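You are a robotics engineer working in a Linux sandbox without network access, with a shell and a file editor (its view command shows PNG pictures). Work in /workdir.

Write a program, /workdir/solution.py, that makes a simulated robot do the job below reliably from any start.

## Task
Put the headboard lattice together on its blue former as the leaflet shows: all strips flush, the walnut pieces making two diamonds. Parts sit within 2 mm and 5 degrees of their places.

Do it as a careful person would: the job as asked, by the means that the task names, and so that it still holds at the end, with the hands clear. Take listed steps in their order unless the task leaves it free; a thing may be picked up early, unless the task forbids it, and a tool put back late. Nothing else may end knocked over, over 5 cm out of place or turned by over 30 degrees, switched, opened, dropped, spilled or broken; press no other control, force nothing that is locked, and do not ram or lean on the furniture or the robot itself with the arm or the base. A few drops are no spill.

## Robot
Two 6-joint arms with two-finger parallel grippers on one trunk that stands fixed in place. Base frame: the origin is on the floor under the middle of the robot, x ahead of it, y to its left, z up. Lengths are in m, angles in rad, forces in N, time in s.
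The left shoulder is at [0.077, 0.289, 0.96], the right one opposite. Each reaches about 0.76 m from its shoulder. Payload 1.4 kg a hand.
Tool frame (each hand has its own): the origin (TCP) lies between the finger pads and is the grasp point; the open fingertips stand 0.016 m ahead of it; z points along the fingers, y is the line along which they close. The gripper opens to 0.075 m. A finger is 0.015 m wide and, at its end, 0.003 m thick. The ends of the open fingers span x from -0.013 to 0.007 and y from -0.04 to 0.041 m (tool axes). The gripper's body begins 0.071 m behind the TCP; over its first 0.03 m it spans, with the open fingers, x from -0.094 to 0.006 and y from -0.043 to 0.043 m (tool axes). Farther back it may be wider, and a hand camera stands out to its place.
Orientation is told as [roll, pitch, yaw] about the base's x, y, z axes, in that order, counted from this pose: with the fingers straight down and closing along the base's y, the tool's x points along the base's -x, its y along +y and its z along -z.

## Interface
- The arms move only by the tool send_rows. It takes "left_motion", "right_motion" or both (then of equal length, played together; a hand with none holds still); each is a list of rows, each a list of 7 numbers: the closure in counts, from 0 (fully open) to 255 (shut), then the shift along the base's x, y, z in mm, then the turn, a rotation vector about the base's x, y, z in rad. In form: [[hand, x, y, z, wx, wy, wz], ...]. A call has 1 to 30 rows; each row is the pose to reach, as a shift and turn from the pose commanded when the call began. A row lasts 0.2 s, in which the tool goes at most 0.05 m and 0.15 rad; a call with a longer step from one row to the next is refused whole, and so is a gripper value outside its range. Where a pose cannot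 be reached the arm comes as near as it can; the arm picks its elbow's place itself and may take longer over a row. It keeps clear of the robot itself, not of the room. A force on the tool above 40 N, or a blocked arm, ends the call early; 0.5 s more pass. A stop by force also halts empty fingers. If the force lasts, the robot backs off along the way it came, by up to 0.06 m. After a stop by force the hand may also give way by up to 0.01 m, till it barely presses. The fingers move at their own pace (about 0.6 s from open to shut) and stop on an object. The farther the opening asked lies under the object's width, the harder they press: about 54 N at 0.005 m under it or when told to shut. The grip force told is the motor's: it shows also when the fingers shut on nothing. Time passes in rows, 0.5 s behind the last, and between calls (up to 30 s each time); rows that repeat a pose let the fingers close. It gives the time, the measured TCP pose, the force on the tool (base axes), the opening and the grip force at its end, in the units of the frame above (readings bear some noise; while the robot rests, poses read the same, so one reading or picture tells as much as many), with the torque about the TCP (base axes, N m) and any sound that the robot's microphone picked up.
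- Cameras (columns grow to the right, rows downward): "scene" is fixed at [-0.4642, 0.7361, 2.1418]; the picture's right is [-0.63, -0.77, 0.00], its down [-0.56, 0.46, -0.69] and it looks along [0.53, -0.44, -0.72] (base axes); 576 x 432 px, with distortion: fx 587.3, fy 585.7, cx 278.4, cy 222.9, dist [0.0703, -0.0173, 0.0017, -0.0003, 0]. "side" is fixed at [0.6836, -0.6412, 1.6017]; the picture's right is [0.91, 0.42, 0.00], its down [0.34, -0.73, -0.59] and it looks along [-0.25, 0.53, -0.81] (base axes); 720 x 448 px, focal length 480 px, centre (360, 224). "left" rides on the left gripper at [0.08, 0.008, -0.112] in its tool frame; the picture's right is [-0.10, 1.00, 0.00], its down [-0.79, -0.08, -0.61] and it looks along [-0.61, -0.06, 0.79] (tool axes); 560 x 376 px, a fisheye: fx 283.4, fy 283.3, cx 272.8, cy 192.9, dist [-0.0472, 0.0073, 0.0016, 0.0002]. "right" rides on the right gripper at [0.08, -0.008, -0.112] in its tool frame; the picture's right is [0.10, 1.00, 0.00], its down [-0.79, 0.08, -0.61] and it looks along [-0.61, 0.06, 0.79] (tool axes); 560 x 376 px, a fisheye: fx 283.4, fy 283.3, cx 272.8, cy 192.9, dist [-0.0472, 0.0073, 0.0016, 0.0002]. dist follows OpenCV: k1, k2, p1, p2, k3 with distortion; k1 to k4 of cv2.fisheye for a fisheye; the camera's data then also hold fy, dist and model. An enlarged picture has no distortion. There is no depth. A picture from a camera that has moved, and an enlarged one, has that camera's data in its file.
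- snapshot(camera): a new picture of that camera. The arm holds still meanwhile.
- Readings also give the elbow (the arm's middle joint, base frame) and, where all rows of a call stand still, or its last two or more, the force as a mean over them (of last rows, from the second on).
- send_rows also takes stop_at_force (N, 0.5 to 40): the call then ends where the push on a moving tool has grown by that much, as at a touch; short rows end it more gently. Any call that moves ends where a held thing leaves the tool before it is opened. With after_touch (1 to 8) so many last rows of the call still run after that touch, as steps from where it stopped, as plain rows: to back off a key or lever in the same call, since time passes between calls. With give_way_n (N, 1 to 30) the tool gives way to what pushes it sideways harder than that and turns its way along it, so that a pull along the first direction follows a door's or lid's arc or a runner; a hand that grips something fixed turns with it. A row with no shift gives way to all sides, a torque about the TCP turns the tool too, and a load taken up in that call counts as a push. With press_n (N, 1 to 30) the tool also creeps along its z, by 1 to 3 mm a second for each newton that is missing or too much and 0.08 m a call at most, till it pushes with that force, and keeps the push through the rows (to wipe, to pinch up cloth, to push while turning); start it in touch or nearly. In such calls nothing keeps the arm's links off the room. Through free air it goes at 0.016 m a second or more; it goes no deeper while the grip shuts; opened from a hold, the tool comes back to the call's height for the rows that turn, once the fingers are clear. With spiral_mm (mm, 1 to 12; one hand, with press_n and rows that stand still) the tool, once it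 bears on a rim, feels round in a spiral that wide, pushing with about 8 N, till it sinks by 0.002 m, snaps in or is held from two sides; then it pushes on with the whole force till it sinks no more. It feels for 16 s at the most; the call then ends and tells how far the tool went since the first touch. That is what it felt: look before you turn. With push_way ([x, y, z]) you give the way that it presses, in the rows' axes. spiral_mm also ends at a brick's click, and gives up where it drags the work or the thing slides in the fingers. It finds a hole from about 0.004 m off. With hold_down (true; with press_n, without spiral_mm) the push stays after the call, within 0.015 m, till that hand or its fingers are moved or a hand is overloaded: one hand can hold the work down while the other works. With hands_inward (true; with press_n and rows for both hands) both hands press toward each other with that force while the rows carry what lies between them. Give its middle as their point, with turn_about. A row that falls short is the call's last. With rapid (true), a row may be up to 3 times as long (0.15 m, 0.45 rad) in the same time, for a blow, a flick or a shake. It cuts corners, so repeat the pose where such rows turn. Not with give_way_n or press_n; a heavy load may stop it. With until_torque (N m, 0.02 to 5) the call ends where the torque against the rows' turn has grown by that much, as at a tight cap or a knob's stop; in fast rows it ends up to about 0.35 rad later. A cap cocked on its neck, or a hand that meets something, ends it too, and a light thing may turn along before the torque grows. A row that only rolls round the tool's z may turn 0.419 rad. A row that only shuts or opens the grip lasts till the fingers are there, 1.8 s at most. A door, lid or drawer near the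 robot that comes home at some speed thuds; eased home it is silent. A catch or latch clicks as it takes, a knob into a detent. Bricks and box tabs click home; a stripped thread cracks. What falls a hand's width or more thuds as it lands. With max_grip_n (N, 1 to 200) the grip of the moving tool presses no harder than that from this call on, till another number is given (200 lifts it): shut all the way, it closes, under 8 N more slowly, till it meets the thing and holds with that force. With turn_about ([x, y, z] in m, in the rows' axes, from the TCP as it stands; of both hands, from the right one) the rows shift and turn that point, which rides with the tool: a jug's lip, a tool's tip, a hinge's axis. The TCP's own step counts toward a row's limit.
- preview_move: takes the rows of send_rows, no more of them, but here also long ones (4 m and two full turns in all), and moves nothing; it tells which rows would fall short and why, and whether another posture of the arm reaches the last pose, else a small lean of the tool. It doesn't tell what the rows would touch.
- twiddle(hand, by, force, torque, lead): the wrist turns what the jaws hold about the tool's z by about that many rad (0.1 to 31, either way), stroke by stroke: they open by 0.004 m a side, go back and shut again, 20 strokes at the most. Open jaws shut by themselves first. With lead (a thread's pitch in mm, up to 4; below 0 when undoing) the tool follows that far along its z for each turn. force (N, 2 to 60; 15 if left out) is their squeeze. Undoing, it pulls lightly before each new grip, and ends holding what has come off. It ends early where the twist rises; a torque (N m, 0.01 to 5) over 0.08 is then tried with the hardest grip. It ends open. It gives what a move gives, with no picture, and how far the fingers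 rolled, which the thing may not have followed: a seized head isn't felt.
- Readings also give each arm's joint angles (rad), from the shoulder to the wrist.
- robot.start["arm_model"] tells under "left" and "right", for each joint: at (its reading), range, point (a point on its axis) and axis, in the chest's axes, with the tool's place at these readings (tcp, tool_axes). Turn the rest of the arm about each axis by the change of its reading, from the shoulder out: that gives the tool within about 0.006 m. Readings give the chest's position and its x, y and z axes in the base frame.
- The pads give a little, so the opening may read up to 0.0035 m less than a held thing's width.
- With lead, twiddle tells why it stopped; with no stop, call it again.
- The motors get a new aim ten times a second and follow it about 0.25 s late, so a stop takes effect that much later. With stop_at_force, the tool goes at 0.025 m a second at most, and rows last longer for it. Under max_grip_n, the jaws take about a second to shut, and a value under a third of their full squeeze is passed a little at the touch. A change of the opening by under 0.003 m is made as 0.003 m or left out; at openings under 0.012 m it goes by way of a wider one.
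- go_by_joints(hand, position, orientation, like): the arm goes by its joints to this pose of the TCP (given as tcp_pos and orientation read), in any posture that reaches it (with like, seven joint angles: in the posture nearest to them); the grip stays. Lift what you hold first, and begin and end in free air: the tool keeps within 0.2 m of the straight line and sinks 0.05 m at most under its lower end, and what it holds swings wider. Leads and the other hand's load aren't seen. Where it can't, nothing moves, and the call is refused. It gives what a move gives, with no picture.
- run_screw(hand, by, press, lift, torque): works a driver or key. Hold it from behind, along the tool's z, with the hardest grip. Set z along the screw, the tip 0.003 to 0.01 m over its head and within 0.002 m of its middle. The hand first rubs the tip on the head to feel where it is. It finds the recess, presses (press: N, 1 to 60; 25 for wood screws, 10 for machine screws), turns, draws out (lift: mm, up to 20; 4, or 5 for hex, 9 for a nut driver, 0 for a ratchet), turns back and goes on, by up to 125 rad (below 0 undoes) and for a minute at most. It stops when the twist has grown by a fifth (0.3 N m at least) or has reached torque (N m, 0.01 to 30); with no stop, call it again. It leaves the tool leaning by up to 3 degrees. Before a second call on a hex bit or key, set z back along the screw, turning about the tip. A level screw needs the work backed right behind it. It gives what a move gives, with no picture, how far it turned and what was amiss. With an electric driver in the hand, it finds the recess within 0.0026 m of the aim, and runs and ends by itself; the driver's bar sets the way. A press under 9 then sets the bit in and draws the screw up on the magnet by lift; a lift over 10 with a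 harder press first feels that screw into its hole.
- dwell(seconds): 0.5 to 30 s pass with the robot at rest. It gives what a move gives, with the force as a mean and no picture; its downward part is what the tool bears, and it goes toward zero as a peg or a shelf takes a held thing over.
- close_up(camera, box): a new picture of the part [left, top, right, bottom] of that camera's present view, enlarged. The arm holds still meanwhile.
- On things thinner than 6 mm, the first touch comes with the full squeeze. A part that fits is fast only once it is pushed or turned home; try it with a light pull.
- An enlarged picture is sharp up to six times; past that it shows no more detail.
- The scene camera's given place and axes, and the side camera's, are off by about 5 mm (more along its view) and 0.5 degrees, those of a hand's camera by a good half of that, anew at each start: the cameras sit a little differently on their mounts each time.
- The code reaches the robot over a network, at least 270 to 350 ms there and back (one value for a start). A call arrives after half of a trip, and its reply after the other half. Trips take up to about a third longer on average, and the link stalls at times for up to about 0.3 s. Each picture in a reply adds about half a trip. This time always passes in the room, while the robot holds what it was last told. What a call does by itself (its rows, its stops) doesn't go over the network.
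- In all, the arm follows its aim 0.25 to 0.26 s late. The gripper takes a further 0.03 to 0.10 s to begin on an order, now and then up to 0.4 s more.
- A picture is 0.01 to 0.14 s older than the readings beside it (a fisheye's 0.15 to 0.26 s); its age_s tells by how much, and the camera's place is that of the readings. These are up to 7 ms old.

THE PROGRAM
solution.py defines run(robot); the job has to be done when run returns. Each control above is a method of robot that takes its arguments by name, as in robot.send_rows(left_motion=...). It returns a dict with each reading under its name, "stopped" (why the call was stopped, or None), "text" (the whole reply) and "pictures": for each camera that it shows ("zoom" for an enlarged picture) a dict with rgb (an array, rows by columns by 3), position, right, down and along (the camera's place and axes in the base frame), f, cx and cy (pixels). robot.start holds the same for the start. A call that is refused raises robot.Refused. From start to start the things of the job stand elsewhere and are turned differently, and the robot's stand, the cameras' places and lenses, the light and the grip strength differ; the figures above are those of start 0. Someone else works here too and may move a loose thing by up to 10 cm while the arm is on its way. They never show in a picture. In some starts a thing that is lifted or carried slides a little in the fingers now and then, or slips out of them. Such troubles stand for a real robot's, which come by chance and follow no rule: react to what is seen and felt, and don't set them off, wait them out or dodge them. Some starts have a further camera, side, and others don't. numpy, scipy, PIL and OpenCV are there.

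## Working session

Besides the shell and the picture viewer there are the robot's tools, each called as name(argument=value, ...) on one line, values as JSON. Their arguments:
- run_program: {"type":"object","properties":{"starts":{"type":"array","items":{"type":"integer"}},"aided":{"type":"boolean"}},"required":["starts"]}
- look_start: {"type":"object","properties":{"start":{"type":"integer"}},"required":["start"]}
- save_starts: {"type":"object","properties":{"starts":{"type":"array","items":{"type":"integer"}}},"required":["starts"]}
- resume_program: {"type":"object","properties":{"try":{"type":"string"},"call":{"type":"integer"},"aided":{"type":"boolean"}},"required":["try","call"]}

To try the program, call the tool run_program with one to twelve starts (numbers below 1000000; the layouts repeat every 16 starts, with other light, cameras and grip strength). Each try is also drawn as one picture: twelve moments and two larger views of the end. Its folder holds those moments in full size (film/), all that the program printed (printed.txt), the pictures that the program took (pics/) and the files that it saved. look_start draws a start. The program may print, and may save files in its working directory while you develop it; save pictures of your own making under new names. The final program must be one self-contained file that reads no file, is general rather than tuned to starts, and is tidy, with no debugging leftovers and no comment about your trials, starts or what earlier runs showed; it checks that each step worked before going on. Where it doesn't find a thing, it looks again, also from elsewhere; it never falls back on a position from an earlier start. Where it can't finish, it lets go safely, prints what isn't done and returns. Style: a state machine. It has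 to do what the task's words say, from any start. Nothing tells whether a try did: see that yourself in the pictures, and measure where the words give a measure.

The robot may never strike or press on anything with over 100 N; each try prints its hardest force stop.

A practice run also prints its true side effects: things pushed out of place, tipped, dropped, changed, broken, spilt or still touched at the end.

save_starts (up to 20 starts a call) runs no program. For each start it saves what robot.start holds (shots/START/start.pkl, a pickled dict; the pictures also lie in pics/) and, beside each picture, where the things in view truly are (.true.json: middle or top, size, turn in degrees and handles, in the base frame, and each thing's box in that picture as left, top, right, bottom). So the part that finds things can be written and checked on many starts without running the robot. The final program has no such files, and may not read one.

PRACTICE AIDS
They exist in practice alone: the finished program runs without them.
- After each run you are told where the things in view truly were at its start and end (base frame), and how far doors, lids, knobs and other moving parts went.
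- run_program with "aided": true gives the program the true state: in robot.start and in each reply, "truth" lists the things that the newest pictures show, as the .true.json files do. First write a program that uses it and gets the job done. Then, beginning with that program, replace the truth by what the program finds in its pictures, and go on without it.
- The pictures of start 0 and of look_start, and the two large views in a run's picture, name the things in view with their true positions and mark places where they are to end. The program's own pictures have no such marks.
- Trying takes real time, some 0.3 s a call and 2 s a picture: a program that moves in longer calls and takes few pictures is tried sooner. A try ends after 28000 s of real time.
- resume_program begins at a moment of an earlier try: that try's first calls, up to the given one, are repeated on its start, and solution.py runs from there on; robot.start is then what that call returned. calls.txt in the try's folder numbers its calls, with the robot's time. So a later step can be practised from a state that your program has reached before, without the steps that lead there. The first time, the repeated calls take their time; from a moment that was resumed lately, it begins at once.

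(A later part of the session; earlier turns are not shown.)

```bash
cd /workdir && cat src/d_arm.py src/e_cal.py
```

```text
# ---------------------------------------------------------------- arms

JOINTS = [0, 1, 3, 4, 5, 6]
TIP = shift((0.5 * MM, 0, 16 * MM))       # from the TCP to the point between the fingertips
WIDE = 75 * MM
CARRYING_HEIGHT = 65 * MM                 # of the fingertips over the former's plate
STRAIGHT_ELBOW, LEAST_BEND = 0.24, 0.2
STIFFNESS = np.array([80, 80, 80, 10, 10, 10])     # of the joints, N m / rad
# What is learnt about an arm: joint offsets, sag under load, base shift, camera tilt.
DOUBT = np.r_[np.full(6, 0.06), np.full(4, 0.1), np.full(3, 0.015), np.full(3, 0.007)]


def opening_for(width):
    """The opening that just clears what was held; in a long strip's notches there is little room."""
    return width + (6.5 if width > 0.05 else 10) * MM


def other_arm(arms, arm):
    return arms[1 - arms.index(arm)]


class Arm:
    """One arm. All poses are true poses of the point between the fingertips."""

    def __init__(self, robot, readings, side):
        self.robot, self.readings, self.side = robot, readings, side
        self.sign = 1 if side == "left" else -1
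        model, chest = readings["arm_model"][side], np.array(readings["chest position"])
        self.home, self.limits = np.array(model["at"])[JOINTS], np.array(model["range"])[JOINTS]
        self.pivots, self.axes = np.array(model["point"])[JOINTS] + chest, unit(np.array(model["axis"])[JOINTS])
        self.home_pose = frame(nearest_turn(np.array(model["tool_axes"]).T), model["tcp"] + chest) @ TIP
        self.base = self.pivots[0]
        self.wrist = self.pivots[5] + self.axes[5] * ((self.pivots[4] - self.pivots[5]) @ self.axes[5])
        self.take_readings()
        self.lens = Lens(readings["pictures"][side])
        self.picture_size = np.array(readings["pictures"][side]["rgb"].shape[1::-1])
        self.told_mount = inv(self.told) @ self.told_camera(readings["pictures"][side])
        self.errors, self.mount_shift, self.cast_of_light = np.zeros(len(DOUBT)), np.zeros(3), np.zeros(2)
        self.opening = WIDE

    # ---- kinematics

    def take_readings(self):
        turn = Rotation.from_euler("xyz", self.reading("orientation")).as_matrix()
        self.told = frame(turn, self.reading("tcp_pos")) @ hand_pose((0, 0, 0)) @ TIP
        self.joints = np.array(self.reading("joint angles"))[JOINTS]

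    def reading(self, name):
        return self.readings[f"{self.side}_{name}"]

    @staticmethod
    def told_camera(data):
        return frame(nearest_turn(np.array([data["right"], data["down"], data["along"]]).T), data["position"])

    def chain(self, joints):
        pose, pivots, axes = np.eye(4), [], []
        for pivot, axis, angle in zip(self.pivots, self.axes, joints - self.home):
            pivots.append(apply(pose, pivot))
            axes.append(pose[:3, :3] @ axis)
            pose = pose @ turn_about(axis * angle, pivot)
        return pose @ self.home_pose, np.array(pivots), np.array(axes)

    def slack(self, joints, errors, links=None):
        """How far the joints truly stand from their readings."""
        told, pivots, axes = links or self.chain(joints)
        load = (np.cross(apply(told, (-0.04, 0, -0.11)) - pivots, -Z) * axes).sum(1)
        return errors[:6] + np.r_[0, errors[6:10] * load[1:5], 0]

    def model(self, joints, errors):
        """The pose as read and the true pose at these joint readings, and the Jacobian."""
        told, pivots, axes = links = self.chain(joints)
        true = self.chain(joints + self.slack(joints, errors, links))[0]
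        return told, shift(errors[10:13]) @ true, np.c_[np.cross(axes, told[:3, 3] - pivots), axes].T

    def correction(self, joints, errors):
        told, true, _ = self.model(joints, errors)
        return true @ inv(told)

    def mount(self, errors):
        return frame(rot(errors[13:16]), self.mount_shift) @ self.told_mount

    @property
    def pose(self):
        return self.correction(self.joints, self.errors) @ self.told

    def true_angles(self, goal):
        """The joints' true angles at a pose, or None where the arm is too short."""
        (_, shoulder, _, elbow_end, _, _), (up, pitch, _, _, sway, spin) = self.pivots, self.axes
        finger = self.home_pose[:3, 2]
        wrist = apply(goal @ inv(self.home_pose), self.wrist) - self.errors[10:13] - self.base
        swing = angle_about(up, self.wrist - self.base, wrist)
        turn, wrist = rot(-swing * up) @ goal[:3, :3], rot(-swing * up) @ wrist
        tilt = angle_about(pitch, finger, turn[:, 2])
        turn = rot(-tilt * pitch) @ turn
        side = angle_about(sway, finger, turn[:, 2])
        roll = angle_about(spin, self.home_pose[:3, 1], rot(-side * sway) @ turn[:, 1])
        span = wrist + self.base - shoulder - rot(tilt * pitch) @ (self.wrist - elbow_end)
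        upper, lower = np.diff(self.pivots[1:4], axis=0)
        cosine = (span @ span - upper @ upper - lower @ lower) / (2 * np.sqrt((upper @ upper) * (lower @ lower)))
        if abs(cosine) > np.cos(LEAST_BEND):
            return None
        bend = np.arccos(cosine) - angle_about(pitch, upper, lower)
        lift = angle_about(pitch, upper + rot(bend * pitch) @ lower, span)
        angles = self.home + (swing, lift, bend, tilt - lift - bend, side, roll)
        middle = self.limits.mean(1)
        return (angles - middle + np.pi) % (2 * np.pi) - np.pi + middle

    def solve(self, goal):
        """The joint readings at a pose, or None."""
        angles = self.true_angles(goal)
        if angles is None:
            return None
        joints = angles - self.slack(angles - self.errors[:6], self.errors)
        return joints if (np.abs(joints - self.limits.mean(1)) < np.diff(self.limits).ravel() / 2 - 0.04).all() else None

    def strain(self, goal):
        """0 for an easy posture, about 1 close to the arm's limits, infinite beyond them."""
        angles = self.true_angles(goal)
        room = 0 if angles is None else np.abs(angles - self.errors[:6] - self.limits.mean(1)) - np.diff(self.limits).ravel() / 2
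        room = -np.max(room)
        if room < 0.07:
            return np.inf
        return max(0, 1 - (angles[2] - STRAIGHT_ELBOW - LEAST_BEND) / 0.7) ** 2 + max(0, 1.2 - room / 0.3) ** 2

    def pushing(self, pose, wrench):
        """The command under which the hand, if it is at this pose, pushes with this force and torque."""
        joints = self.solve(pose)
        joints = self.joints if joints is None else joints
        told, _, jacobian = self.model(joints, self.errors)
        return pose @ inv(told) @ self.chain(joints + jacobian.T @ wrench / STIFFNESS)[0]

    # ---- motion

    def follow(self, goals):
        """Plays one row for each pose, as steps from where the hand stands."""
        joints, origin, poses = self.joints, self.told @ inv(TIP), []
        for goal in goals + goals[-1:]:
            reached = self.solve(goal)
            joints = joints if reached is None else reached
            last = poses[-1] if poses else origin
            step = gap(last, inv(self.correction(joints, self.errors)) @ goal @ inv(TIP))
            count = int(max(np.linalg.norm(step[:3]) / 0.045, np.linalg.norm(step[3:]) / 0.14)) + 1
            poses += [moved(last, step * (i + 1) / count) for i in range(count)]
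        self.send_path([origin] + poses)

    def play(self, path):
        """Plays a path of commands whose first pose stands for the present command."""
        turn = inv(self.correction(self.joints, self.errors))
        self.send_path([turn @ pose @ inv(TIP) for pose in path])

    def send_path(self, poses):
        for first in range(0, len(poses) - 1, 30):
            self.send([gap(poses[first], pose) for pose in poses[first + 1:first + 31]])

    def send(self, steps):
        closure = float(np.clip(255 * (1 - self.opening / WIDE), 0, 255))
        rows = [[closure, *map(float, step[:3] / MM), *map(float, step[3:])] for step in steps]
        reply = self.robot.send_rows(**{f"{self.side}_motion": rows})
        self.readings.update(reply)
        self.take_readings()
        if reply["stopped"] or "out of reach" in reply["text"]:
            raise Trouble(f"the {self.side} arm was stopped: {reply['stopped'] or 'out of reach'}")

    def glide(self, goal, pace=15 * MM):
        """Goes straight to a pose, by about pace in a row."""
        self.follow(line(self.pose, goal, pace))

    def settle(self, goal, within=1.0 * MM, pace=6 * MM, tries=4):
        """Goes straight to a pose and makes up for what the soft joints leave."""
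        for _ in range(tries):
            if apart(self.pose, goal) < within:
                break
            self.glide(goal, pace)

    def raised(self, pose, floor):
        """The pose lifted to a height, and drawn in toward the arm's base if need be."""
        up, inward = Z * max(0, floor - pose[2, 3]), unit((self.base - pose[:3, 3]) * (1, 1, 0))
        poses = [shift(up + inward * back) @ pose for back in (0, 0.015, 0.03, 0.05)] if up.any() else [pose]
        return next((pose for pose in poses if self.solve(pose) is not None), poses[0])

    def travel(self, goal, floor):
        """Goes to a pose by way of the joints, crossing over no lower than floor."""
        start = self.pose
        first, last = self.raised(start, floor), self.raised(goal, floor)
        begin, end = self.solve(first), self.solve(last)
        if end is None:
            raise Trouble(f"a pose is out of the {self.side} arm's reach")
        begin, path = self.joints if begin is None else begin, []
        count = int(max(np.abs(end - begin).max() / 0.09, np.linalg.norm(gap(first, last)[:3]) / 0.03)) + 2
        for share in 0.5 - 0.5 * np.cos(np.linspace(0, np.pi, count + 1)[1:]):
            pose = self.model(begin + share * (end - begin), self.errors)[1]
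            pose[2, 3] = max(pose[2, 3], first[2, 3] + share * (last[2, 3] - first[2, 3]))
            path.append(pose)
        self.follow(line(start, first, 0.02) + path + line(last, goal, 0.02))

    def grip(self, opening):
        self.opening = opening
        self.send([np.zeros(6)] * 2)
        return self.reading("gripper_width")

    def let_go(self, width, rest):
        """Opens a little, takes off what push is left by going to a pose, and rises."""
        self.grip(opening_for(width))
        self.settle(rest, 2.5 * MM, 3 * MM, 1)
        self.glide(shift(Z * 0.045) @ self.pose, 8 * MM)

    # ---- sight

    def look(self, points=None):
        """A picture; given points that fill little of the view, an enlarged one of them."""
        box = None
        if points is not None:
            pixels = self.lens.project(apply(inv(self.pose @ self.mount(self.errors)), points))
            low, high = np.clip([pixels.min(0) - 25, pixels.max(0) + 25], 0, self.picture_size)
            if 10 < (high - low).min() and (high - low).max() < 280:
                half = max((high - low).max(), 150) / 2
                middle = np.clip((low + high) / 2, half, self.picture_size - half)
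                box = [int(edge) for edge in np.r_[middle - half, middle + half]]
        if box:
            data = self.robot.close_up(camera=self.side, box=box)["pictures"]["zoom"]
        else:
            data = self.robot.snapshot(camera=self.side)["pictures"][self.side]
        self.told = self.told_camera(data) @ inv(self.told_mount)
        pose = self.pose
        hand = hand_shape(self.reading("gripper_width")), pose
        return Picture(data["rgb"], Lens(data), pose @ self.mount(self.errors), hand, self.cast_of_light)

    def sighting_pose(self, target, distance, yaw, lean, roll=0.0, ray=None):
        """The hand's pose from which the camera sees a point this far off, along a ray of its own or past the fingertips."""
        way = unit(-self.told_mount[:3, 3] if ray is None else self.told_mount[:3, :3] @ ray)
        return hand_pose(target, yaw, lean, roll) @ shift(-self.told_mount[:3, 3] - way * distance)

    def bearing(self, point):
        return np.arctan2(point[1] - self.base[1], point[0] - self.base[0])


# ---------------------------------------------------------------- calibration

APEX = (5.5 * MM, 1.0 * MM, -1.5 * MM)    # what shows as a finger's tip, from its inner end


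def fingertip_points(opening):
    return np.array([(APEX[0], side * (opening / 2 + APEX[1]), APEX[2]) for side in (1, -1)])


class Calibration:
    """Learns each arm's errors and the former's pose from sightings of the former."""

    def __init__(self, arms, former):
        self.arms, self.former, self.height = arms, former, former[2, 3]
        self.sightings, self.tips = [], {arm: [] for arm in arms}

    def add(self, arm, picture, fit):
        wrist = apply(inv(picture.pose) @ arm.pose, (0, 0, -0.12))
        lever = np.eye(6)
        lever[:3, 3:] = np.cross(fit.seen[:3, 3] - wrist, np.eye(3))
        play = lever * np.repeat((0.6 * MM, 0.15 * DEG), 3)
        spread = 4 * np.linalg.inv(fit.information + np.eye(6)) + play @ play.T
        self.sightings.append((arm, arm.joints, arm.told, fit.seen, np.linalg.inv(np.linalg.cholesky(spread))))
        self.learn_light(arm, picture, fit.seen)
        self.learn_mount(arm, picture)
        self.solve()

    @staticmethod
    def learn_light(arm, picture, seen):
        points = apply(seen, grid_around(np.zeros(3), 0.08, 0.01))
        tones, colours = (picture.read(image, arm.lens.project(points)) for image in (picture.tone, picture.colour))
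        plate = tones[picture.in_view(points) & (tones[..., 1] - tones[..., 0] > 0.3) & (colours.max(-1) < 250)]
        if len(plate) > 30:
            arm.cast_of_light = arm.cast_of_light + 0.7 * (np.median(plate[:, :2], 0) - CHROMA[BLUE])

    def learn_mount(self, arm, picture):
        """Shifts the camera on its mount until the fingertips show where they are."""
        points = fingertip_points(arm.reading("gripper_width"))
        for point, near in zip(points, arm.lens.project(apply(inv(arm.mount(arm.errors)), points))):
            pixel = spot_fingertip(picture, near)
            if pixel is not None:
                self.tips[arm].append((point, pixel))
        if self.tips[arm]:
            points, pixels = (np.array(column) for column in zip(*self.tips[arm]))

            def misses(offset):
                mount = frame(rot(arm.errors[13:16]), offset * MM) @ arm.told_mount
                return np.r_[(arm.lens.project(apply(inv(mount), points)) - pixels).ravel(), offset / 20]

            arm.mount_shift = least_squares(misses, arm.mount_shift / MM, loss="soft_l1").x * MM

    def solve(self):
        def unpack(state):
            errors = dict(zip(self.arms, state[:-4].reshape(len(self.arms), -1) * DOUBT))
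            return errors, level(state[-4:-1], state[-1])

        def misses(state):
            errors, former = unpack(state)
            terms = [state[:-4], [(state[-2] - self.height) / 0.01]]
            for arm, joints, told, seen, weight in self.sightings:
                camera = arm.correction(joints, errors[arm]) @ told @ arm.mount(errors[arm])
                terms.append(weight @ gap(inv(camera) @ former, seen))
            return np.concatenate(terms)

        state = np.r_[np.ravel([arm.errors / DOUBT for arm in self.arms]), self.former[:3, 3], yaw_of(self.former)]
        errors, self.former = unpack(least_squares(misses, state, method="lm", max_nfev=250).x)
        for arm in self.arms:
            arm.errors = errors[arm]
```

```bash
cd /workdir && cat src/f_scene.py src/g_seat.py
```

```text
# ---------------------------------------------------------------- what is where

class Place:
    """Where a part belongs, in the former's frame, and the leaflet's step that puts it there."""

    def __init__(self, step, kind, x, y, yaw):
        self.step, self.kind = step, kind
        self.pose = level(np.array((x, y, HEIGHT / 2)) * MM, yaw * DEG)
        self.name = f"the {kind.name} at x {x}, y {y} mm of the former"


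PLACES = ([Place(2, LONG, x, 0, 90) for x in (70, 0, -70)]
          + [Place(3, SHORT, 0, y, 0) for y in (0, 70, -70, 140, -140)]
          + [Place(step, DIAGONAL, 35 * row, y, 45 * row * slant) for step, row in ((4, -1), (5, 1))
             for y, slant in ((-105, 1), (-35, -1), (35, 1), (105, -1))])
PLATE = 24 * MM


class Part:
    """A loose part, and how well it was seen."""

    def __init__(self, kind, pose, quality=1.0):
        self.kind, self.pose, self.quality = kind, pose, quality

    def covers(self, other):
        return (np.abs(apply(inv(self.pose), other.pose[:3, 3])) < (self.kind.length / 3, 0.014, 0.02)).all()


class Load:
    """A part in an arm's fingers; hold is the hand's pose in the part's frame."""

    def __init__(self, arm, kind, hold, width):
        self.arm, self.kind, self.hold, self.width = arm, kind, hold, width

    @property
    def pose(self):
        return self.arm.pose @ inv(self.hold)

    @property
    def body(self):
        return self.kind.shape, self.pose

    @property
    def held(self):
        return -4.5 * MM < self.arm.reading("gripper_width") - self.width < 2 * MM

    def check(self):
        if not self.held:
            raise Trouble(f"the {self.kind.name} is not in the fingers")


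class Scene:
    """The former, the places that are filled on it, and the loose parts that have been seen."""

    def __init__(self, former):
        self.former = self.home = former
        self.filled, self.loose = [], []

    def empty(self):
        return [place for place in PLACES if place not in self.filled]

    def assembly(self, without=None):
        """The former and what is in place on it, in the former's frame."""
        return [(FORMER, np.eye(4))] + [(place.kind.shape, place.pose) for place in self.filled if place is not without]

    def bodies(self, former=None, without=None):
        former = self.former if former is None else former
        return [(shape, former @ at) for shape, at in self.assembly(without)]

    def missing(self):
        """The kinds of the parts that are still needed but have not been seen."""
        return (collections.Counter(place.kind for place in self.empty())
                - collections.Counter(part.kind for part in self.loose))

    def corners(self, place):
        return apply(self.former @ place.pose, place.kind.shape.corners)

    def on_former(self, pose):
        x, y, _ = np.abs(apply(inv(self.former), pose[:3, 3]))
        return x < 0.095 and y < 0.18

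    def note(self, new):
        """Enters a loose part, unless it has been seen better or is only a stretch of a long strip."""
        if not any(part.covers(new) and (part.quality > new.quality if part.kind is new.kind else part.kind is LONG and new.kind is SHORT)
                   for part in self.loose):
            self.loose = [part for part in self.loose if not new.covers(part)] + [new]

    def see_former(self, picture, others=()):
        """The former's pose as it shows in a picture."""
        for radius, doubt in ((10, 0.005), (30, 0.02), (45, 0.03)):
            guess = self.former if radius < 45 else spot_former(picture, self.former[2, 3])
            if guess is not None:
                guess = min((guess @ turn for turn in END_FOR_END), key=lambda pose: apart(pose, self.former))
                fit = Fit(picture, self.assembly(), guess, (doubt, doubt, 0.004, 0.015, 0.015, 4 * doubt), others, radius)
                if fit.quality > 0.5 and fit.count > 60:
                    self.former = level((*fit.pose[:2, 3], self.former[2, 3]), yaw_of(fit.pose))
                    return fit.pose
        raise Trouble("the former is not where it was")

    def see_loose(self, picture, point, kinds, on_top):
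        """Enters the parts that show around a point of the board and, if asked, those that lie on the former."""
        for kind in kinds:
            fits = [fit for fit in find_parts(picture, kind, point, 0.3, self.bodies()) if not self.on_former(fit.pose)]
            if on_top:
                fits += [fit for fit in find_parts(picture, kind, self.former[:3, 3], 0.25, self.bodies(), (0, HEIGHT * MM))
                         if self.on_former(fit.pose)]
            for fit in fits:
                self.note(Part(kind, fit.pose, fit.quality))

    def see_part(self, arm, kind, pose, others=()):
        """A loose part's pose from a close look, or None."""
        corners = apply(pose, kind.shape.corners)
        picture, known = arm.look(corners), [*self.bodies(), *others]
        fit = fit_loose(picture, kind, pose, known)
        if fit.quality < 0.8:
            guesses = [shift(rot(Z * yaw_of(pose)) @ (x, y, 0) * MM) @ pose for x in (-10, 0, 10) for y in (-9, 0, 9)]
            fit = likeliest([fit_loose(picture, kind, guess, known) for guess in guesses])
        if fit.quality < 0.8 and not others:
            foot = np.r_[fit.pose[:2, 3], corners[:, 2].min()]
            guesses = [level(foot + Z * height / 2, yaw_of(fit.pose)) @ roll for height, roll in kind.attitudes]
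            fit = likeliest([fit, *(fit_loose(picture, kind, guess, known) for guess in guesses)])
        return fit.pose if fit.quality > 0.5 and not (end_marks(picture, kind, fit.pose, known) < 0.9 - fit.quality).any() else None

    def see_hold(self, picture, load, former=None):
        """Finds out how a part sits in the fingers now."""
        group, hand = [(load.kind.shape, inv(load.hold))], load.arm.pose
        fits = [Fit(picture, group, hand, (slip, 1 * MM, slip, 0.02, 25 * slip, 0.02), self.bodies(former), radius)
                for radius, slip in ((6, 2 * MM), (20, 8 * MM))]
        fit = fits[int(fits[1].quality > fits[0].quality + 0.03)]
        if fit.quality < 0.4:
            raise Trouble(f"the {load.kind.name} does not show in the fingers as it should")
        load.hold = load.hold @ inv(fit.pose) @ hand

    def see_place(self, picture, former, place, within):
        """How high (mm) the two ends of a part stand over its place, or None if that does not show to within so much."""
        doubt = (0.5 * MM, 0.5 * MM, 8 * MM, 0.01, 8 * MM / place.kind.length, 0.5 * MM / place.kind.length)
        at, others = former @ place.pose, self.bodies(former, place)
        fits = [Fit(picture, [(place.kind.shape, np.eye(4))], at, doubt, others, radius) for radius in (4, 14)]
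        fit = fits[int(fits[1].quality > fits[0].quality + 0.1)]
        if fit.quality < 0.5:
            return None
        ends = np.outer((1, -1), X * place.kind.length / 2)
        offsets = (apply(inv(at) @ fit.pose, ends) - ends) / MM
        levers = np.c_[[Z, Z], np.cross(ends, Z)]
        unsure = np.sqrt(np.diag(levers @ fit.spread @ levers.T)) / MM
        return offsets[:, 2] if np.abs(offsets[:, :2]).max() < 2 and unsure.max() < within else None


# ---------------------------------------------------------------- seating by touch

class Seating:
    """Guides a held part into its place, along the walls that it meets.

    A stance tells, in the place's frame (mm, degrees, N), where the part's underside is meant to be and how
    hard it is to push: x along it, ya, za and yb, zb at its two bearing points a and b, and its roll.
    signs mirrors the frame, which chooses the end that goes in first and the side that it comes from.
    """

    NAMES = ("x", "ya", "za", "yb", "zb", "roll", "fx", "fya", "fza", "fyb", "fzb")

    def __init__(self, scene, load, at, signs=(1, 1)):
        self.scene, self.load, self.arm, self.at = scene, load, load.arm, at
        self.place, self.mirror = scene.former @ at, np.diag([*signs, 1.0, 1.0])
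        self.points = np.array([(side * load.kind.bearing, 0, -HEIGHT / 2 * MM) for side in (1, -1)])
        self.stance = np.zeros(len(self.NAMES))

    def hand_at(self, stance):
        x, ya, za, yb, zb = np.array(stance[:5]) * MM
        slope, foot = np.array([0, zb - za, ya - yb]) / (2 * self.load.kind.bearing), self.points.mean(0)
        pose = shift((x, (ya + yb) / 2, (za + zb) / 2)) @ turn_about(slope, foot) @ turn_about(X * stance[5] * DEG, foot)
        return self.place @ self.mirror @ pose @ self.mirror @ self.load.hold

    def stance_at(self, hand):
        pose = self.mirror @ inv(self.place) @ hand @ inv(self.load.hold) @ self.mirror
        a, b = (apply(pose, self.points) - self.points) / MM
        return np.r_[(a[0] + b[0]) / 2, a[1:], b[1:], np.arctan2(pose[2, 1], pose[2, 2]) / DEG]

    @property
    def now(self):
        """Where the part has got to."""
        return types.SimpleNamespace(**dict(zip(self.NAMES, self.stance_at(self.arm.pose))))

    def command(self, stance):
        hand = self.hand_at(stance)
        forces = np.array([stance[6:9], (0, *stance[9:])]) @ (self.place @ self.mirror)[:3, :3].T
        levers = apply(hand @ inv(self.load.hold) @ self.mirror, self.points) - hand[:3, 3]
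        return self.arm.pushing(hand, np.r_[forces.sum(0), np.cross(levers, forces).sum(0)])

    def play(self, *moves):
        """Plays moves of (rows, changes of the stance) in one go."""
        path = [self.command(self.stance)]
        for rows, changes in moves:
            begin, end = self.stance, self.stance.copy()
            end[[self.NAMES.index(name) for name in changes]] = list(changes.values())
            path += [self.command(stance) for stance in np.linspace(begin, end, rows + 1)[1:]]
            self.stance = end
        self.arm.play(path + path[-1:] * 2)

    def look(self):
        """Sees anew where the place is and how the part sits in the fingers."""
        self.load.check()
        picture = self.arm.look()
        former = self.scene.see_former(picture, [self.load.body])
        self.scene.see_hold(picture, self.load, former)
        self.place = former @ self.at

    def hover(self, *stance):
        """Comes down to a stance in free air, ending on the way down so that the joints' friction is always the same."""
        above = shift(Z * 12 * MM)
        self.arm.travel(above @ self.hand_at(stance), self.scene.former[2, 3] + CARRYING_HEIGHT)
        self.look()
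        self.arm.settle(above @ self.hand_at(stance), 4 * MM, 2 * MM, 2)
        self.arm.glide(self.hand_at(stance), 2 * MM)
        self.stance = np.r_[self.stance_at(self.arm.pose), np.zeros(5)]

    def until(self, done, *searches):
        """Plays one list of moves after the other until the part has got where it should, or else backs out."""
        for moves in searches:
            self.play(*moves)
            if self.load.held and done(self.now):
                return
            if not self.load.held:
                break
        self.play((8, dict(zip(self.NAMES, np.r_[self.stance_at(self.arm.pose), np.zeros(5)]))), (12, dict(za=40, zb=40)))
        raise Trouble(f"the {self.load.kind.name} does not go in")

    def push_home(self):
        """Presses the part down, rocking it while it sticks, and lets go."""
        easy = dict(x=0, ya=0, yb=0, za=0, zb=0, roll=0, fx=0, fya=0, fyb=0, fza=-0.5, fzb=-0.5)
        rocking = [(5, dict(fx=side, fya=side / 2, fyb=side / 2, roll=side, fza=-2.5, fzb=-2.5)) for side in (-1.5, 1.5)]
        self.until(lambda now: max(now.za, now.zb) < 4.5, [(8, dict(easy, fza=-1.5, fzb=-1.5)), (4, easy)],
                   [*rocking, (5, easy)], [*rocking, *rocking, (5, easy)])
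        self.arm.let_go(self.load.width, shift(Z * 1 * MM) @ self.hand_at(np.zeros(6)))

    def long_strip(self):
        """One end is swept into its slot and pushed to the slot's root, then the other is swept in."""
        self.hover(-7, -5, 16, -5, 28, -6)
        ease = 6, dict(ya=0, za=3, roll=-4, fya=0)
        self.until(lambda now: now.za < 5.5,
                   [(6, dict(x=-7, ya=-5, za=8, yb=-5, zb=20, roll=-6, fza=-1)), (14, dict(ya=2, za=5, fya=1.2)), ease],
                   [(14, dict(ya=4, roll=-6, fya=2.5)), ease],
                   [(20, dict(ya=-4, roll=3, fya=-2.5)), ease])
        ease = 6, dict(yb=0, zb=3, roll=-1, fyb=0, fx=1.5)
        self.until(lambda now: now.zb < 5.5,
                   [(10, dict(x=0.5, za=2, zb=16, fza=-0.5, fx=2.5)), (8, dict(zb=9, fzb=-1.0)),
                    (16, dict(yb=2, zb=6, fyb=1.8)), ease],
                   [(16, dict(yb=4, roll=-4, fyb=3, fx=3.5)), ease],
                   [(22, dict(yb=-4, roll=3, fyb=-3, fx=3.5)), ease])

    def short_strip(self):
        """It is swept sideways into the long strips' notches, then slid along until its own notches drop."""
        self.hover(-11, -4, 26, -4, 26, -5)
        ease = 6, dict(ya=0, yb=0, za=11, zb=10, roll=0, fya=0, fyb=0)
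        self.until(lambda now: max(now.za, now.zb) < 15,
                   [(6, dict(x=-11, ya=-4, yb=-4, za=19, zb=19, roll=-5, fza=-0.7, fzb=-0.7)),
                    (16, dict(ya=2, yb=2, za=15, zb=15, fya=1, fyb=1)), (4, dict(roll=-1, za=12, zb=12)), ease],
                   [(8, dict(ya=3, yb=0, roll=-3, fya=2, fyb=0)), (10, dict(ya=0, yb=3, fya=0, fyb=2)), ease],
                   [(18, dict(ya=-3, yb=-3, roll=3, fya=-1.5, fyb=-1.5)), ease])
        ease = 5, dict(x=0, za=3, zb=3, fx=0)
        wiggle = [(8, dict(x=-1, za=7, zb=7, fx=-2.5)), (12, dict(x=1, fx=3.5)), ease]
        self.until(lambda now: max(now.za, now.zb) < 7, [(20, dict(x=1, za=7, zb=5, fx=2.5)), ease], wiggle, wiggle)

    def diagonal(self):
        """One point is dipped into the cell and pushed into its corner, then the other is swung over its own."""
        self.hover(-9, 0, 25, -2, 31, 0)
        ease = 7, dict(x=0, yb=0, za=9, zb=10, roll=0, fx=0.3, fza=-0.5, fzb=-1.5)

        def swing(side, push):
            return [(14, dict(x=1, yb=-2 * side, za=13, zb=19, roll=-3 * side, fx=push, fza=0, fzb=-0.5)),
                    (4, dict(za=12, zb=16, fx=0.6 * push, fzb=-1.5)), (16, dict(yb=push * side)), ease]

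        self.until(lambda now: now.zb < 15,
                   [(8, dict(x=-9, ya=0, yb=-2, za=13, zb=19, roll=-3, fzb=-0.5)), *swing(1, 2)],
                   [(6, dict(zb=7, fzb=-2))], swing(-1, 3), swing(1, 4))


def push(arm, goal, force):
    """Comes straight down to a pose, presses there, and comes back."""
    path = [arm.pose, *line(arm.pose, goal, 3 * MM), *(arm.pushing(goal, np.r_[-Z * f, 0, 0, 0]) for f in np.linspace(0, force, 8))]
    arm.play(path + path[-1:] * 3 + path[::-1])


def drag(arm, goal, lever):
    """Slides what the hand holds over the board, with as much force as that takes; lever leads to its middle."""
    start, step = arm.pose, gap(arm.pose, goal)
    length, way = np.linalg.norm(step[:3]), unit(step[:3])
    wrench = np.r_[way, np.cross(lever * (1, 1, 0), way)]
    stance = np.zeros(2)

    def go(distance, force):
        rows = int(abs(distance - stance[0]) / (4 * MM) + abs(force - stance[1]) / 0.6) + 2
        path = [arm.pushing(moved(start, step * d / length), wrench * f) for d, f in np.linspace(stance, (distance, force), rows)]
        arm.play(path + path[-1:] * 2)
        stance[:] = distance, force
        return gap(start, arm.pose)[:3] @ way

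    done, force = 0.0, 4.0
    while done < length - 6 * MM and force < 11.5:
        before, done = done, go(min(done + 8 * MM, length), force)
        force += 1 if done - before < 4 * MM else -1 if done - before > 15 * MM else 0
    go(done - 3 * MM, 0)
```

```bash
cd /workdir && cat src/h_plan.py
```

```text
# ---------------------------------------------------------------- planning

# Where a part can rest on the work so far, to be taken anew or by the other hand (in the former's frame).
RESTS = {LONG: [level(np.array((x, 0, 19)) * MM, np.pi / 2) for x in (-35, 35)],
         SHORT: [level(np.array((-20, y, 30)) * MM) for y in (-105, -35, 35, 105)],
         DIAGONAL: [level(np.array((x + 20 * sx, y + 20 * sy, 30)) * MM, -sx * sy * 45 * DEG)
                    for x, sx in ((-70, 1), (0, -1)) for y in (-70, 0, 70) for sy in (1, -1)]}
LEANS = np.arange(-20, 41, 5) * DEG
PLATFORM_EDGE = np.array([0.162, 0.858])  # x and z of the front edge of the robot's own platform
HANDY_X = 0.47                            # where the arms reach all over the former
HOPELESS, DETOUR = np.inf, 2.0            # costs


def face_toward(direction):
    """Which long side of a part (0 is its top) looks along a direction of its own frame."""
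    return round(np.arctan2(-direction[1], direction[2]) / (np.pi / 2)) % 4


def cheapest(options):
    """The (cost, ...) tuple with the least cost."""
    return min(options, key=lambda option: option[0], default=(HOPELESS, None, None))


class Grasp:
    """The hand's pose in a part's frame, before the fingers shut (approach) and after (hold).

    A skewed hand reaches farther; as its fingers shut, they tip a standing part or swing a lying one into line.
    """

    def __init__(self, kind, face, along, heading, lean, depth, skew=0.0):
        lying, across = face % 2, abs(np.sin(heading)) > 0.5
        top, self.width = (kind.width, HEIGHT * MM) if lying else (HEIGHT * MM, (PITCH - NOTCH) * MM if across else kind.width)
        self.opening = opening_for(self.width)
        if lying:
            self.opening = self.opening / np.cos(skew) + 20 * MM * abs(np.tan(skew))
        elif not across:
            self.opening += 6 * MM + 20 * MM * abs(skew)
        point = np.array([along, 0, top / 2 - depth + 5.5 * MM * abs(np.sin(lean))])
        roll, turn = turn_about(X * face * np.pi / 2), turn_about((Z if lying else X) * skew, point)
        self.hold, self.approach = roll @ hand_pose(point, heading, lean), roll @ turn @ hand_pose(point, heading, lean)
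        self.back = (roll @ turn)[:3, 2]
        self.cost = 0.3 * (lean / (35 * DEG) - 0.2) ** 2 + 0.3 * abs(along) / kind.length + 3 * abs(skew)

    def before(self, pose, distance):
        """The hand's pose on its way to a part at this pose."""
        return pose @ shift(self.back * distance) @ self.approach


@functools.cache
def grasps(kind, face, shallow=False, skewed=False):
    """Ways to take a part by one of its four long sides; an upright long strip is taken by two notches."""
    if kind is LONG and face == 0:
        return [Grasp(kind, 0, along * MM, heading * DEG, lean, 9 * MM)
                for along in (-35, 35) for heading in (-90, 90) for lean in LEANS]
    depth, skews = (7, (30, 50)) if face % 2 else (9.5 if shallow or kind is SHORT else 13, (20, 35))
    tilts = itertools.product(LEANS[4::2], np.outer((1, -1), skews).ravel()) if skewed else itertools.product(LEANS, (0,))
    return [Grasp(kind, face, along * MM, heading, lean, depth * MM, skew * DEG) for lean, skew in tilts
            for along in ((0, -9, 9, -26, 26) if kind is DIAGONAL else (-35, 35)) for heading in (0, np.pi)]


def edge_points(bodies):
    return np.vstack([np.zeros((0, 3))] + [apply(pose, shape.points[::2]) for shape, pose in bodies])


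def clearance(arm, pose, opening, points):
    """How near the hand and its camera come to any of some points."""
    local = apply(inv(pose), points[np.linalg.norm(points - pose[:3, 3], axis=1) < 0.2])
    faces = np.array(hand_shape(round(opening, 3)).faces)
    hand = (np.tensordot(local, faces[..., :3], (1, 2)) + faces[..., 3]).max(2)
    camera = np.linalg.norm(local - arm.told_mount[:3, 3], axis=1) - 25 * MM
    return min(hand.min(initial=1), camera.min(initial=1))


def posture_cost(arm, pose):
    """The strain of a posture; it is hopeless where the camera would meet the robot's platform."""
    cost = arm.strain(pose)
    if cost > 2 or arm.solve(pose) is None:
        return HOPELESS
    camera = apply(inv(arm.correction(arm.solve(pose), arm.errors)) @ pose, arm.told_mount[:3, 3])
    return cost if np.linalg.norm(np.maximum(camera[::2] - PLATFORM_EDGE, 0)) > 0.036 < camera[0] - 0.13 else HOPELESS


def pose_cost(arm, pose, opening, points):
    """How awkward it is for an arm to come down to a pose among obstacles."""
    cost = posture_cost(arm, pose) + arm.strain(shift(Z * 0.03) @ pose)
    if cost > 2 or (pose[:3, :3] @ arm.told_mount[:3, 3])[2] < 0.04:
        return HOPELESS
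    room = clearance(arm, pose, opening, points)
    return cost + 2 * max(0, 1 - room / (6 * MM)) ** 2 if room > -1 * MM else HOPELESS


class Planner:
    """Weighs the ways in which the arms can bring a part to a place."""

    def __init__(self, arms, scene, shunned):
        self.arms, self.scene, self.shunned = arms, scene, shunned
        self.lattice, self.assembly = edge_points(scene.bodies()[1:]), edge_points(scene.bodies())
        self.takings, self.rests, self.meetings = {}, {}, {}

    def setting(self, load, at):
        """The cost of setting a held part down at a pose on the former, and that pose turned to suit the hand."""
        return cheapest((2 * pose_cost(load.arm, self.scene.former @ at @ turn @ load.hold, opening_for(load.width),
                                       self.lattice), at @ turn) for turn in END_FOR_END)

    def taking(self, kind, pose, skewed=False):
        """The (cost, arm, grasp) of each way to take the part that lies at a pose, the best first."""
        key = pose.tobytes(), skewed
        if key not in self.takings:
            others = [(part.kind.shape, part.pose) for part in self.scene.loose if part.pose is not pose]
            points = np.vstack([self.assembly, edge_points(others)])
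            sunk = apply(pose, kind.shape.corners)[:, 2].min() < self.scene.former[2, 3] - PLATE - 4 * MM
            ways = []
            for arm, grasp in itertools.product(self.arms, grasps(kind, face_toward(pose[2]), bool(sunk), skewed)):
                hand = pose @ grasp.approach
                cost = grasp.cost + pose_cost(arm, hand, grasp.opening, points)
                if cost < HOPELESS:
                    ways.append((cost + sum(apart(hand, other) < 0.02 for other in self.shunned), arm, grasp))
            self.takings[key] = sorted(ways, key=lambda way: way[0])
        return self.takings[key]

    def fetching(self, kind, pose, onward, skewed=False, bound=HOPELESS):
        """The best (cost, arm, grasp) for taking a part, if onward(load, bound) tells the cost of going on."""
        best = HOPELESS, None, None
        for cost, arm, grasp in self.taking(kind, pose, skewed):
            limit = min(best[0] - 0.1, bound) - cost
            if limit > 0:
                best = cheapest([best, (cost + onward(Load(arm, kind, grasp.hold, grasp.width), limit), arm, grasp)])
        return best

    def resting(self, load, place):
        """The best (cost, pose on the former) for putting a held part down on its way to a place."""
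        if place not in self.rests:
            self.rests[place] = [(self.fetching(place.kind, self.scene.former @ at,
                                                lambda again, _: self.setting(again, place.pose)[0])[0], at)
                                 for at in RESTS[place.kind]]
        best = HOPELESS, None
        for onward, at in sorted(self.rests[place], key=lambda rest: rest[0]):
            if onward < best[0] - 0.1:
                cost, at = self.setting(load, at)
                best = cheapest([best, (onward + cost / 2, at)])
        return best

    def setting_aside(self, load, origin):
        """A pose on the former, or beside it where the part came from, at which a held part can be laid down."""
        face = face_toward(-load.hold[:, 2])
        half = HEIGHT * MM / 2 if face % 2 == 0 else load.kind.width / 2
        origin = inv(self.scene.former) @ origin
        spots = [level((*origin[:2, 3], -PLATE + half), yaw_of(origin))] * (not self.scene.on_former(self.scene.former @ origin))
        spots += [shift(Z * (half - HEIGHT * MM / 2)) @ at for at in RESTS[load.kind]]
        return cheapest(self.setting(load, spot @ turn_about(-X * face * np.pi / 2)) for spot in spots)[1]

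    def meeting(self, load):
        """The best (cost, part's pose in the air, grasp) for the other hand to take a part a quarter turn round."""
        key = load.arm, load.hold.tobytes()
        if key not in self.meetings:
            taker, solids = other_arm(self.arms, load.arm), hand_shape(load.width + 0.012).corners.reshape(-1, 8, 1, 3)
            giver = apply(load.hold, np.linspace(solids, solids.swapaxes(1, 2), 8).reshape(-1, 3))
            faces = (1, 3) if face_toward(-load.hold[:, 2]) == 2 else (0, 2) if load.kind is DIAGONAL else (0,)
            best = HOPELESS, None, None
            for grasp in sorted((grasp for face in faces for grasp in grasps(load.kind, face)), key=lambda g: g.cost):
                room = clearance(taker, grasp.hold, grasp.opening, giver)
                cost = grasp.cost + max(0, 1 - room / (15 * MM))
                if room > 4 * MM and cost < best[0] - 0.2:
                    best = cheapest([best, *((cost + strain, pose, grasp) for strain, pose in self.trysts(load, taker, grasp))])
            self.meetings[key] = best
        return self.meetings[key]

    def trysts(self, load, taker, grasp):
        """The (strain, part's pose) for places in the air where both hands come from above."""
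        up = unit(-load.hold[:3, 2] - grasp.hold[:3, 2])
        side = unit(np.cross(up, X))
        tilt = frame(np.array([np.cross(side, up), side, up]))
        height = self.scene.former[2, 3] + 0.08 + load.kind.length / 3
        for x, y, yaw in itertools.product((0.33, 0.4), (-0.06, 0, 0.06), range(0, 360, 20)):
            pose = level((x, y, height), yaw * DEG) @ tilt
            if load.arm.sign * (pose @ load.hold)[1, 2] < -0.2:
                strain = posture_cost(load.arm, pose @ load.hold)
                if strain < 1:
                    yield strain + sum(posture_cost(taker, grasp.before(pose, back)) for back in (0, 0.04)), pose

    def routing(self, load, place, bound=HOPELESS):
        """The best (cost, state, where) for a held part's next step toward a place."""
        if face_toward(-load.hold[:, 2]) != 0:
            cost, *where = self.meeting(load) if bound > 2 * DETOUR else (HOPELESS,)
            return 2 * DETOUR + cost, State.HAND_OVER, where
        cost, at = self.setting(load, place.pose)
        if min(cost, bound) <= DETOUR:
            return cost, State.SEAT, at
        detour, rest = self.resting(load, place)
        return cheapest([(cost, State.SEAT, at), (DETOUR + detour, State.LAY_DOWN, rest)])

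    def choice(self, parts, places):
        """The best (cost, part, place, arm, grasp); the easy ways are tried before the others."""
        best, farthest = (HOPELESS, None, None, None, None), max(part.pose[0, 3] for part in parts)
        for bound, skewed in ((1, False), (2 * DETOUR, False), (2 * DETOUR, True), (HOPELESS, False), (HOPELESS, True)):
            for (rank, place), part in itertools.product(enumerate(places), parts):
                handicap = 0.2 * rank + 20 * (farthest - part.pose[0, 3]) * (part.kind is LONG)
                limit = min(bound, best[0] - 0.1) - handicap
                if limit > 0:
                    cost, *way = self.fetching(part.kind, part.pose, lambda load, rest: self.routing(load, place, rest)[0],
                                               skewed, limit)
                    best = cheapest([best, (cost + handicap, part, place, *way)])
            if best[0] < bound:
                break
        return best

    def room_for(self, goal, margin):
        """Whether the former can be slid straight to a pose without pushing a loose part or crowding it."""
        for part in self.scene.loose:
            points = edge_points([(part.kind.shape, part.pose)])
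            gaps = [np.max(np.abs(apply(inv(pose), points)[:, :2]) - (0.095, 0.18), 1).min()
                    for pose in [self.scene.former, *line(self.scene.former, goal, 0.01)]]
            needed = margin + 10 * MM * (part.kind is LONG)
            if gaps[0] > -5 * MM and (min(gaps) < min(gaps[0] - MM, 5 * MM) or gaps[-1] < min(gaps[0] - MM, needed)):
                return False
        return True

    def nearer(self, margin):
        """A pose of the former that is well nearer to the robot and free, or None."""
        former = self.scene.former
        goals = (shift((-x, y * MM, 0)) @ former for x in np.arange(former[0, 3] - HANDY_X, 0.047, -0.01)
                 for y in sorted(range(-36, 37, 4), key=abs))
        return next((goal for goal in goals if self.room_for(goal, margin)), None)

    def handle(self, goal):
        """The best (cost, place, arm, grasp) for holding a part that is in place while the former slides."""
        options = []
        for place in self.scene.filled:
            if place.kind is not DIAGONAL:
                points = edge_points([(shape, self.scene.former @ at) for shape, at in self.scene.assembly(place)[1:]])
                for arm, grasp in itertools.product(self.arms, grasps(place.kind, 0)):
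                    hand = place.pose @ grasp.hold
                    cost = grasp.cost + 10 * abs(hand[1, 3]) + posture_cost(arm, goal @ hand)
                    if cost < 2:
                        cost += pose_cost(arm, self.scene.former @ hand, opening_for(grasp.width), points)
                        options.append((cost, place, arm, grasp))
        return cheapest(options)
```

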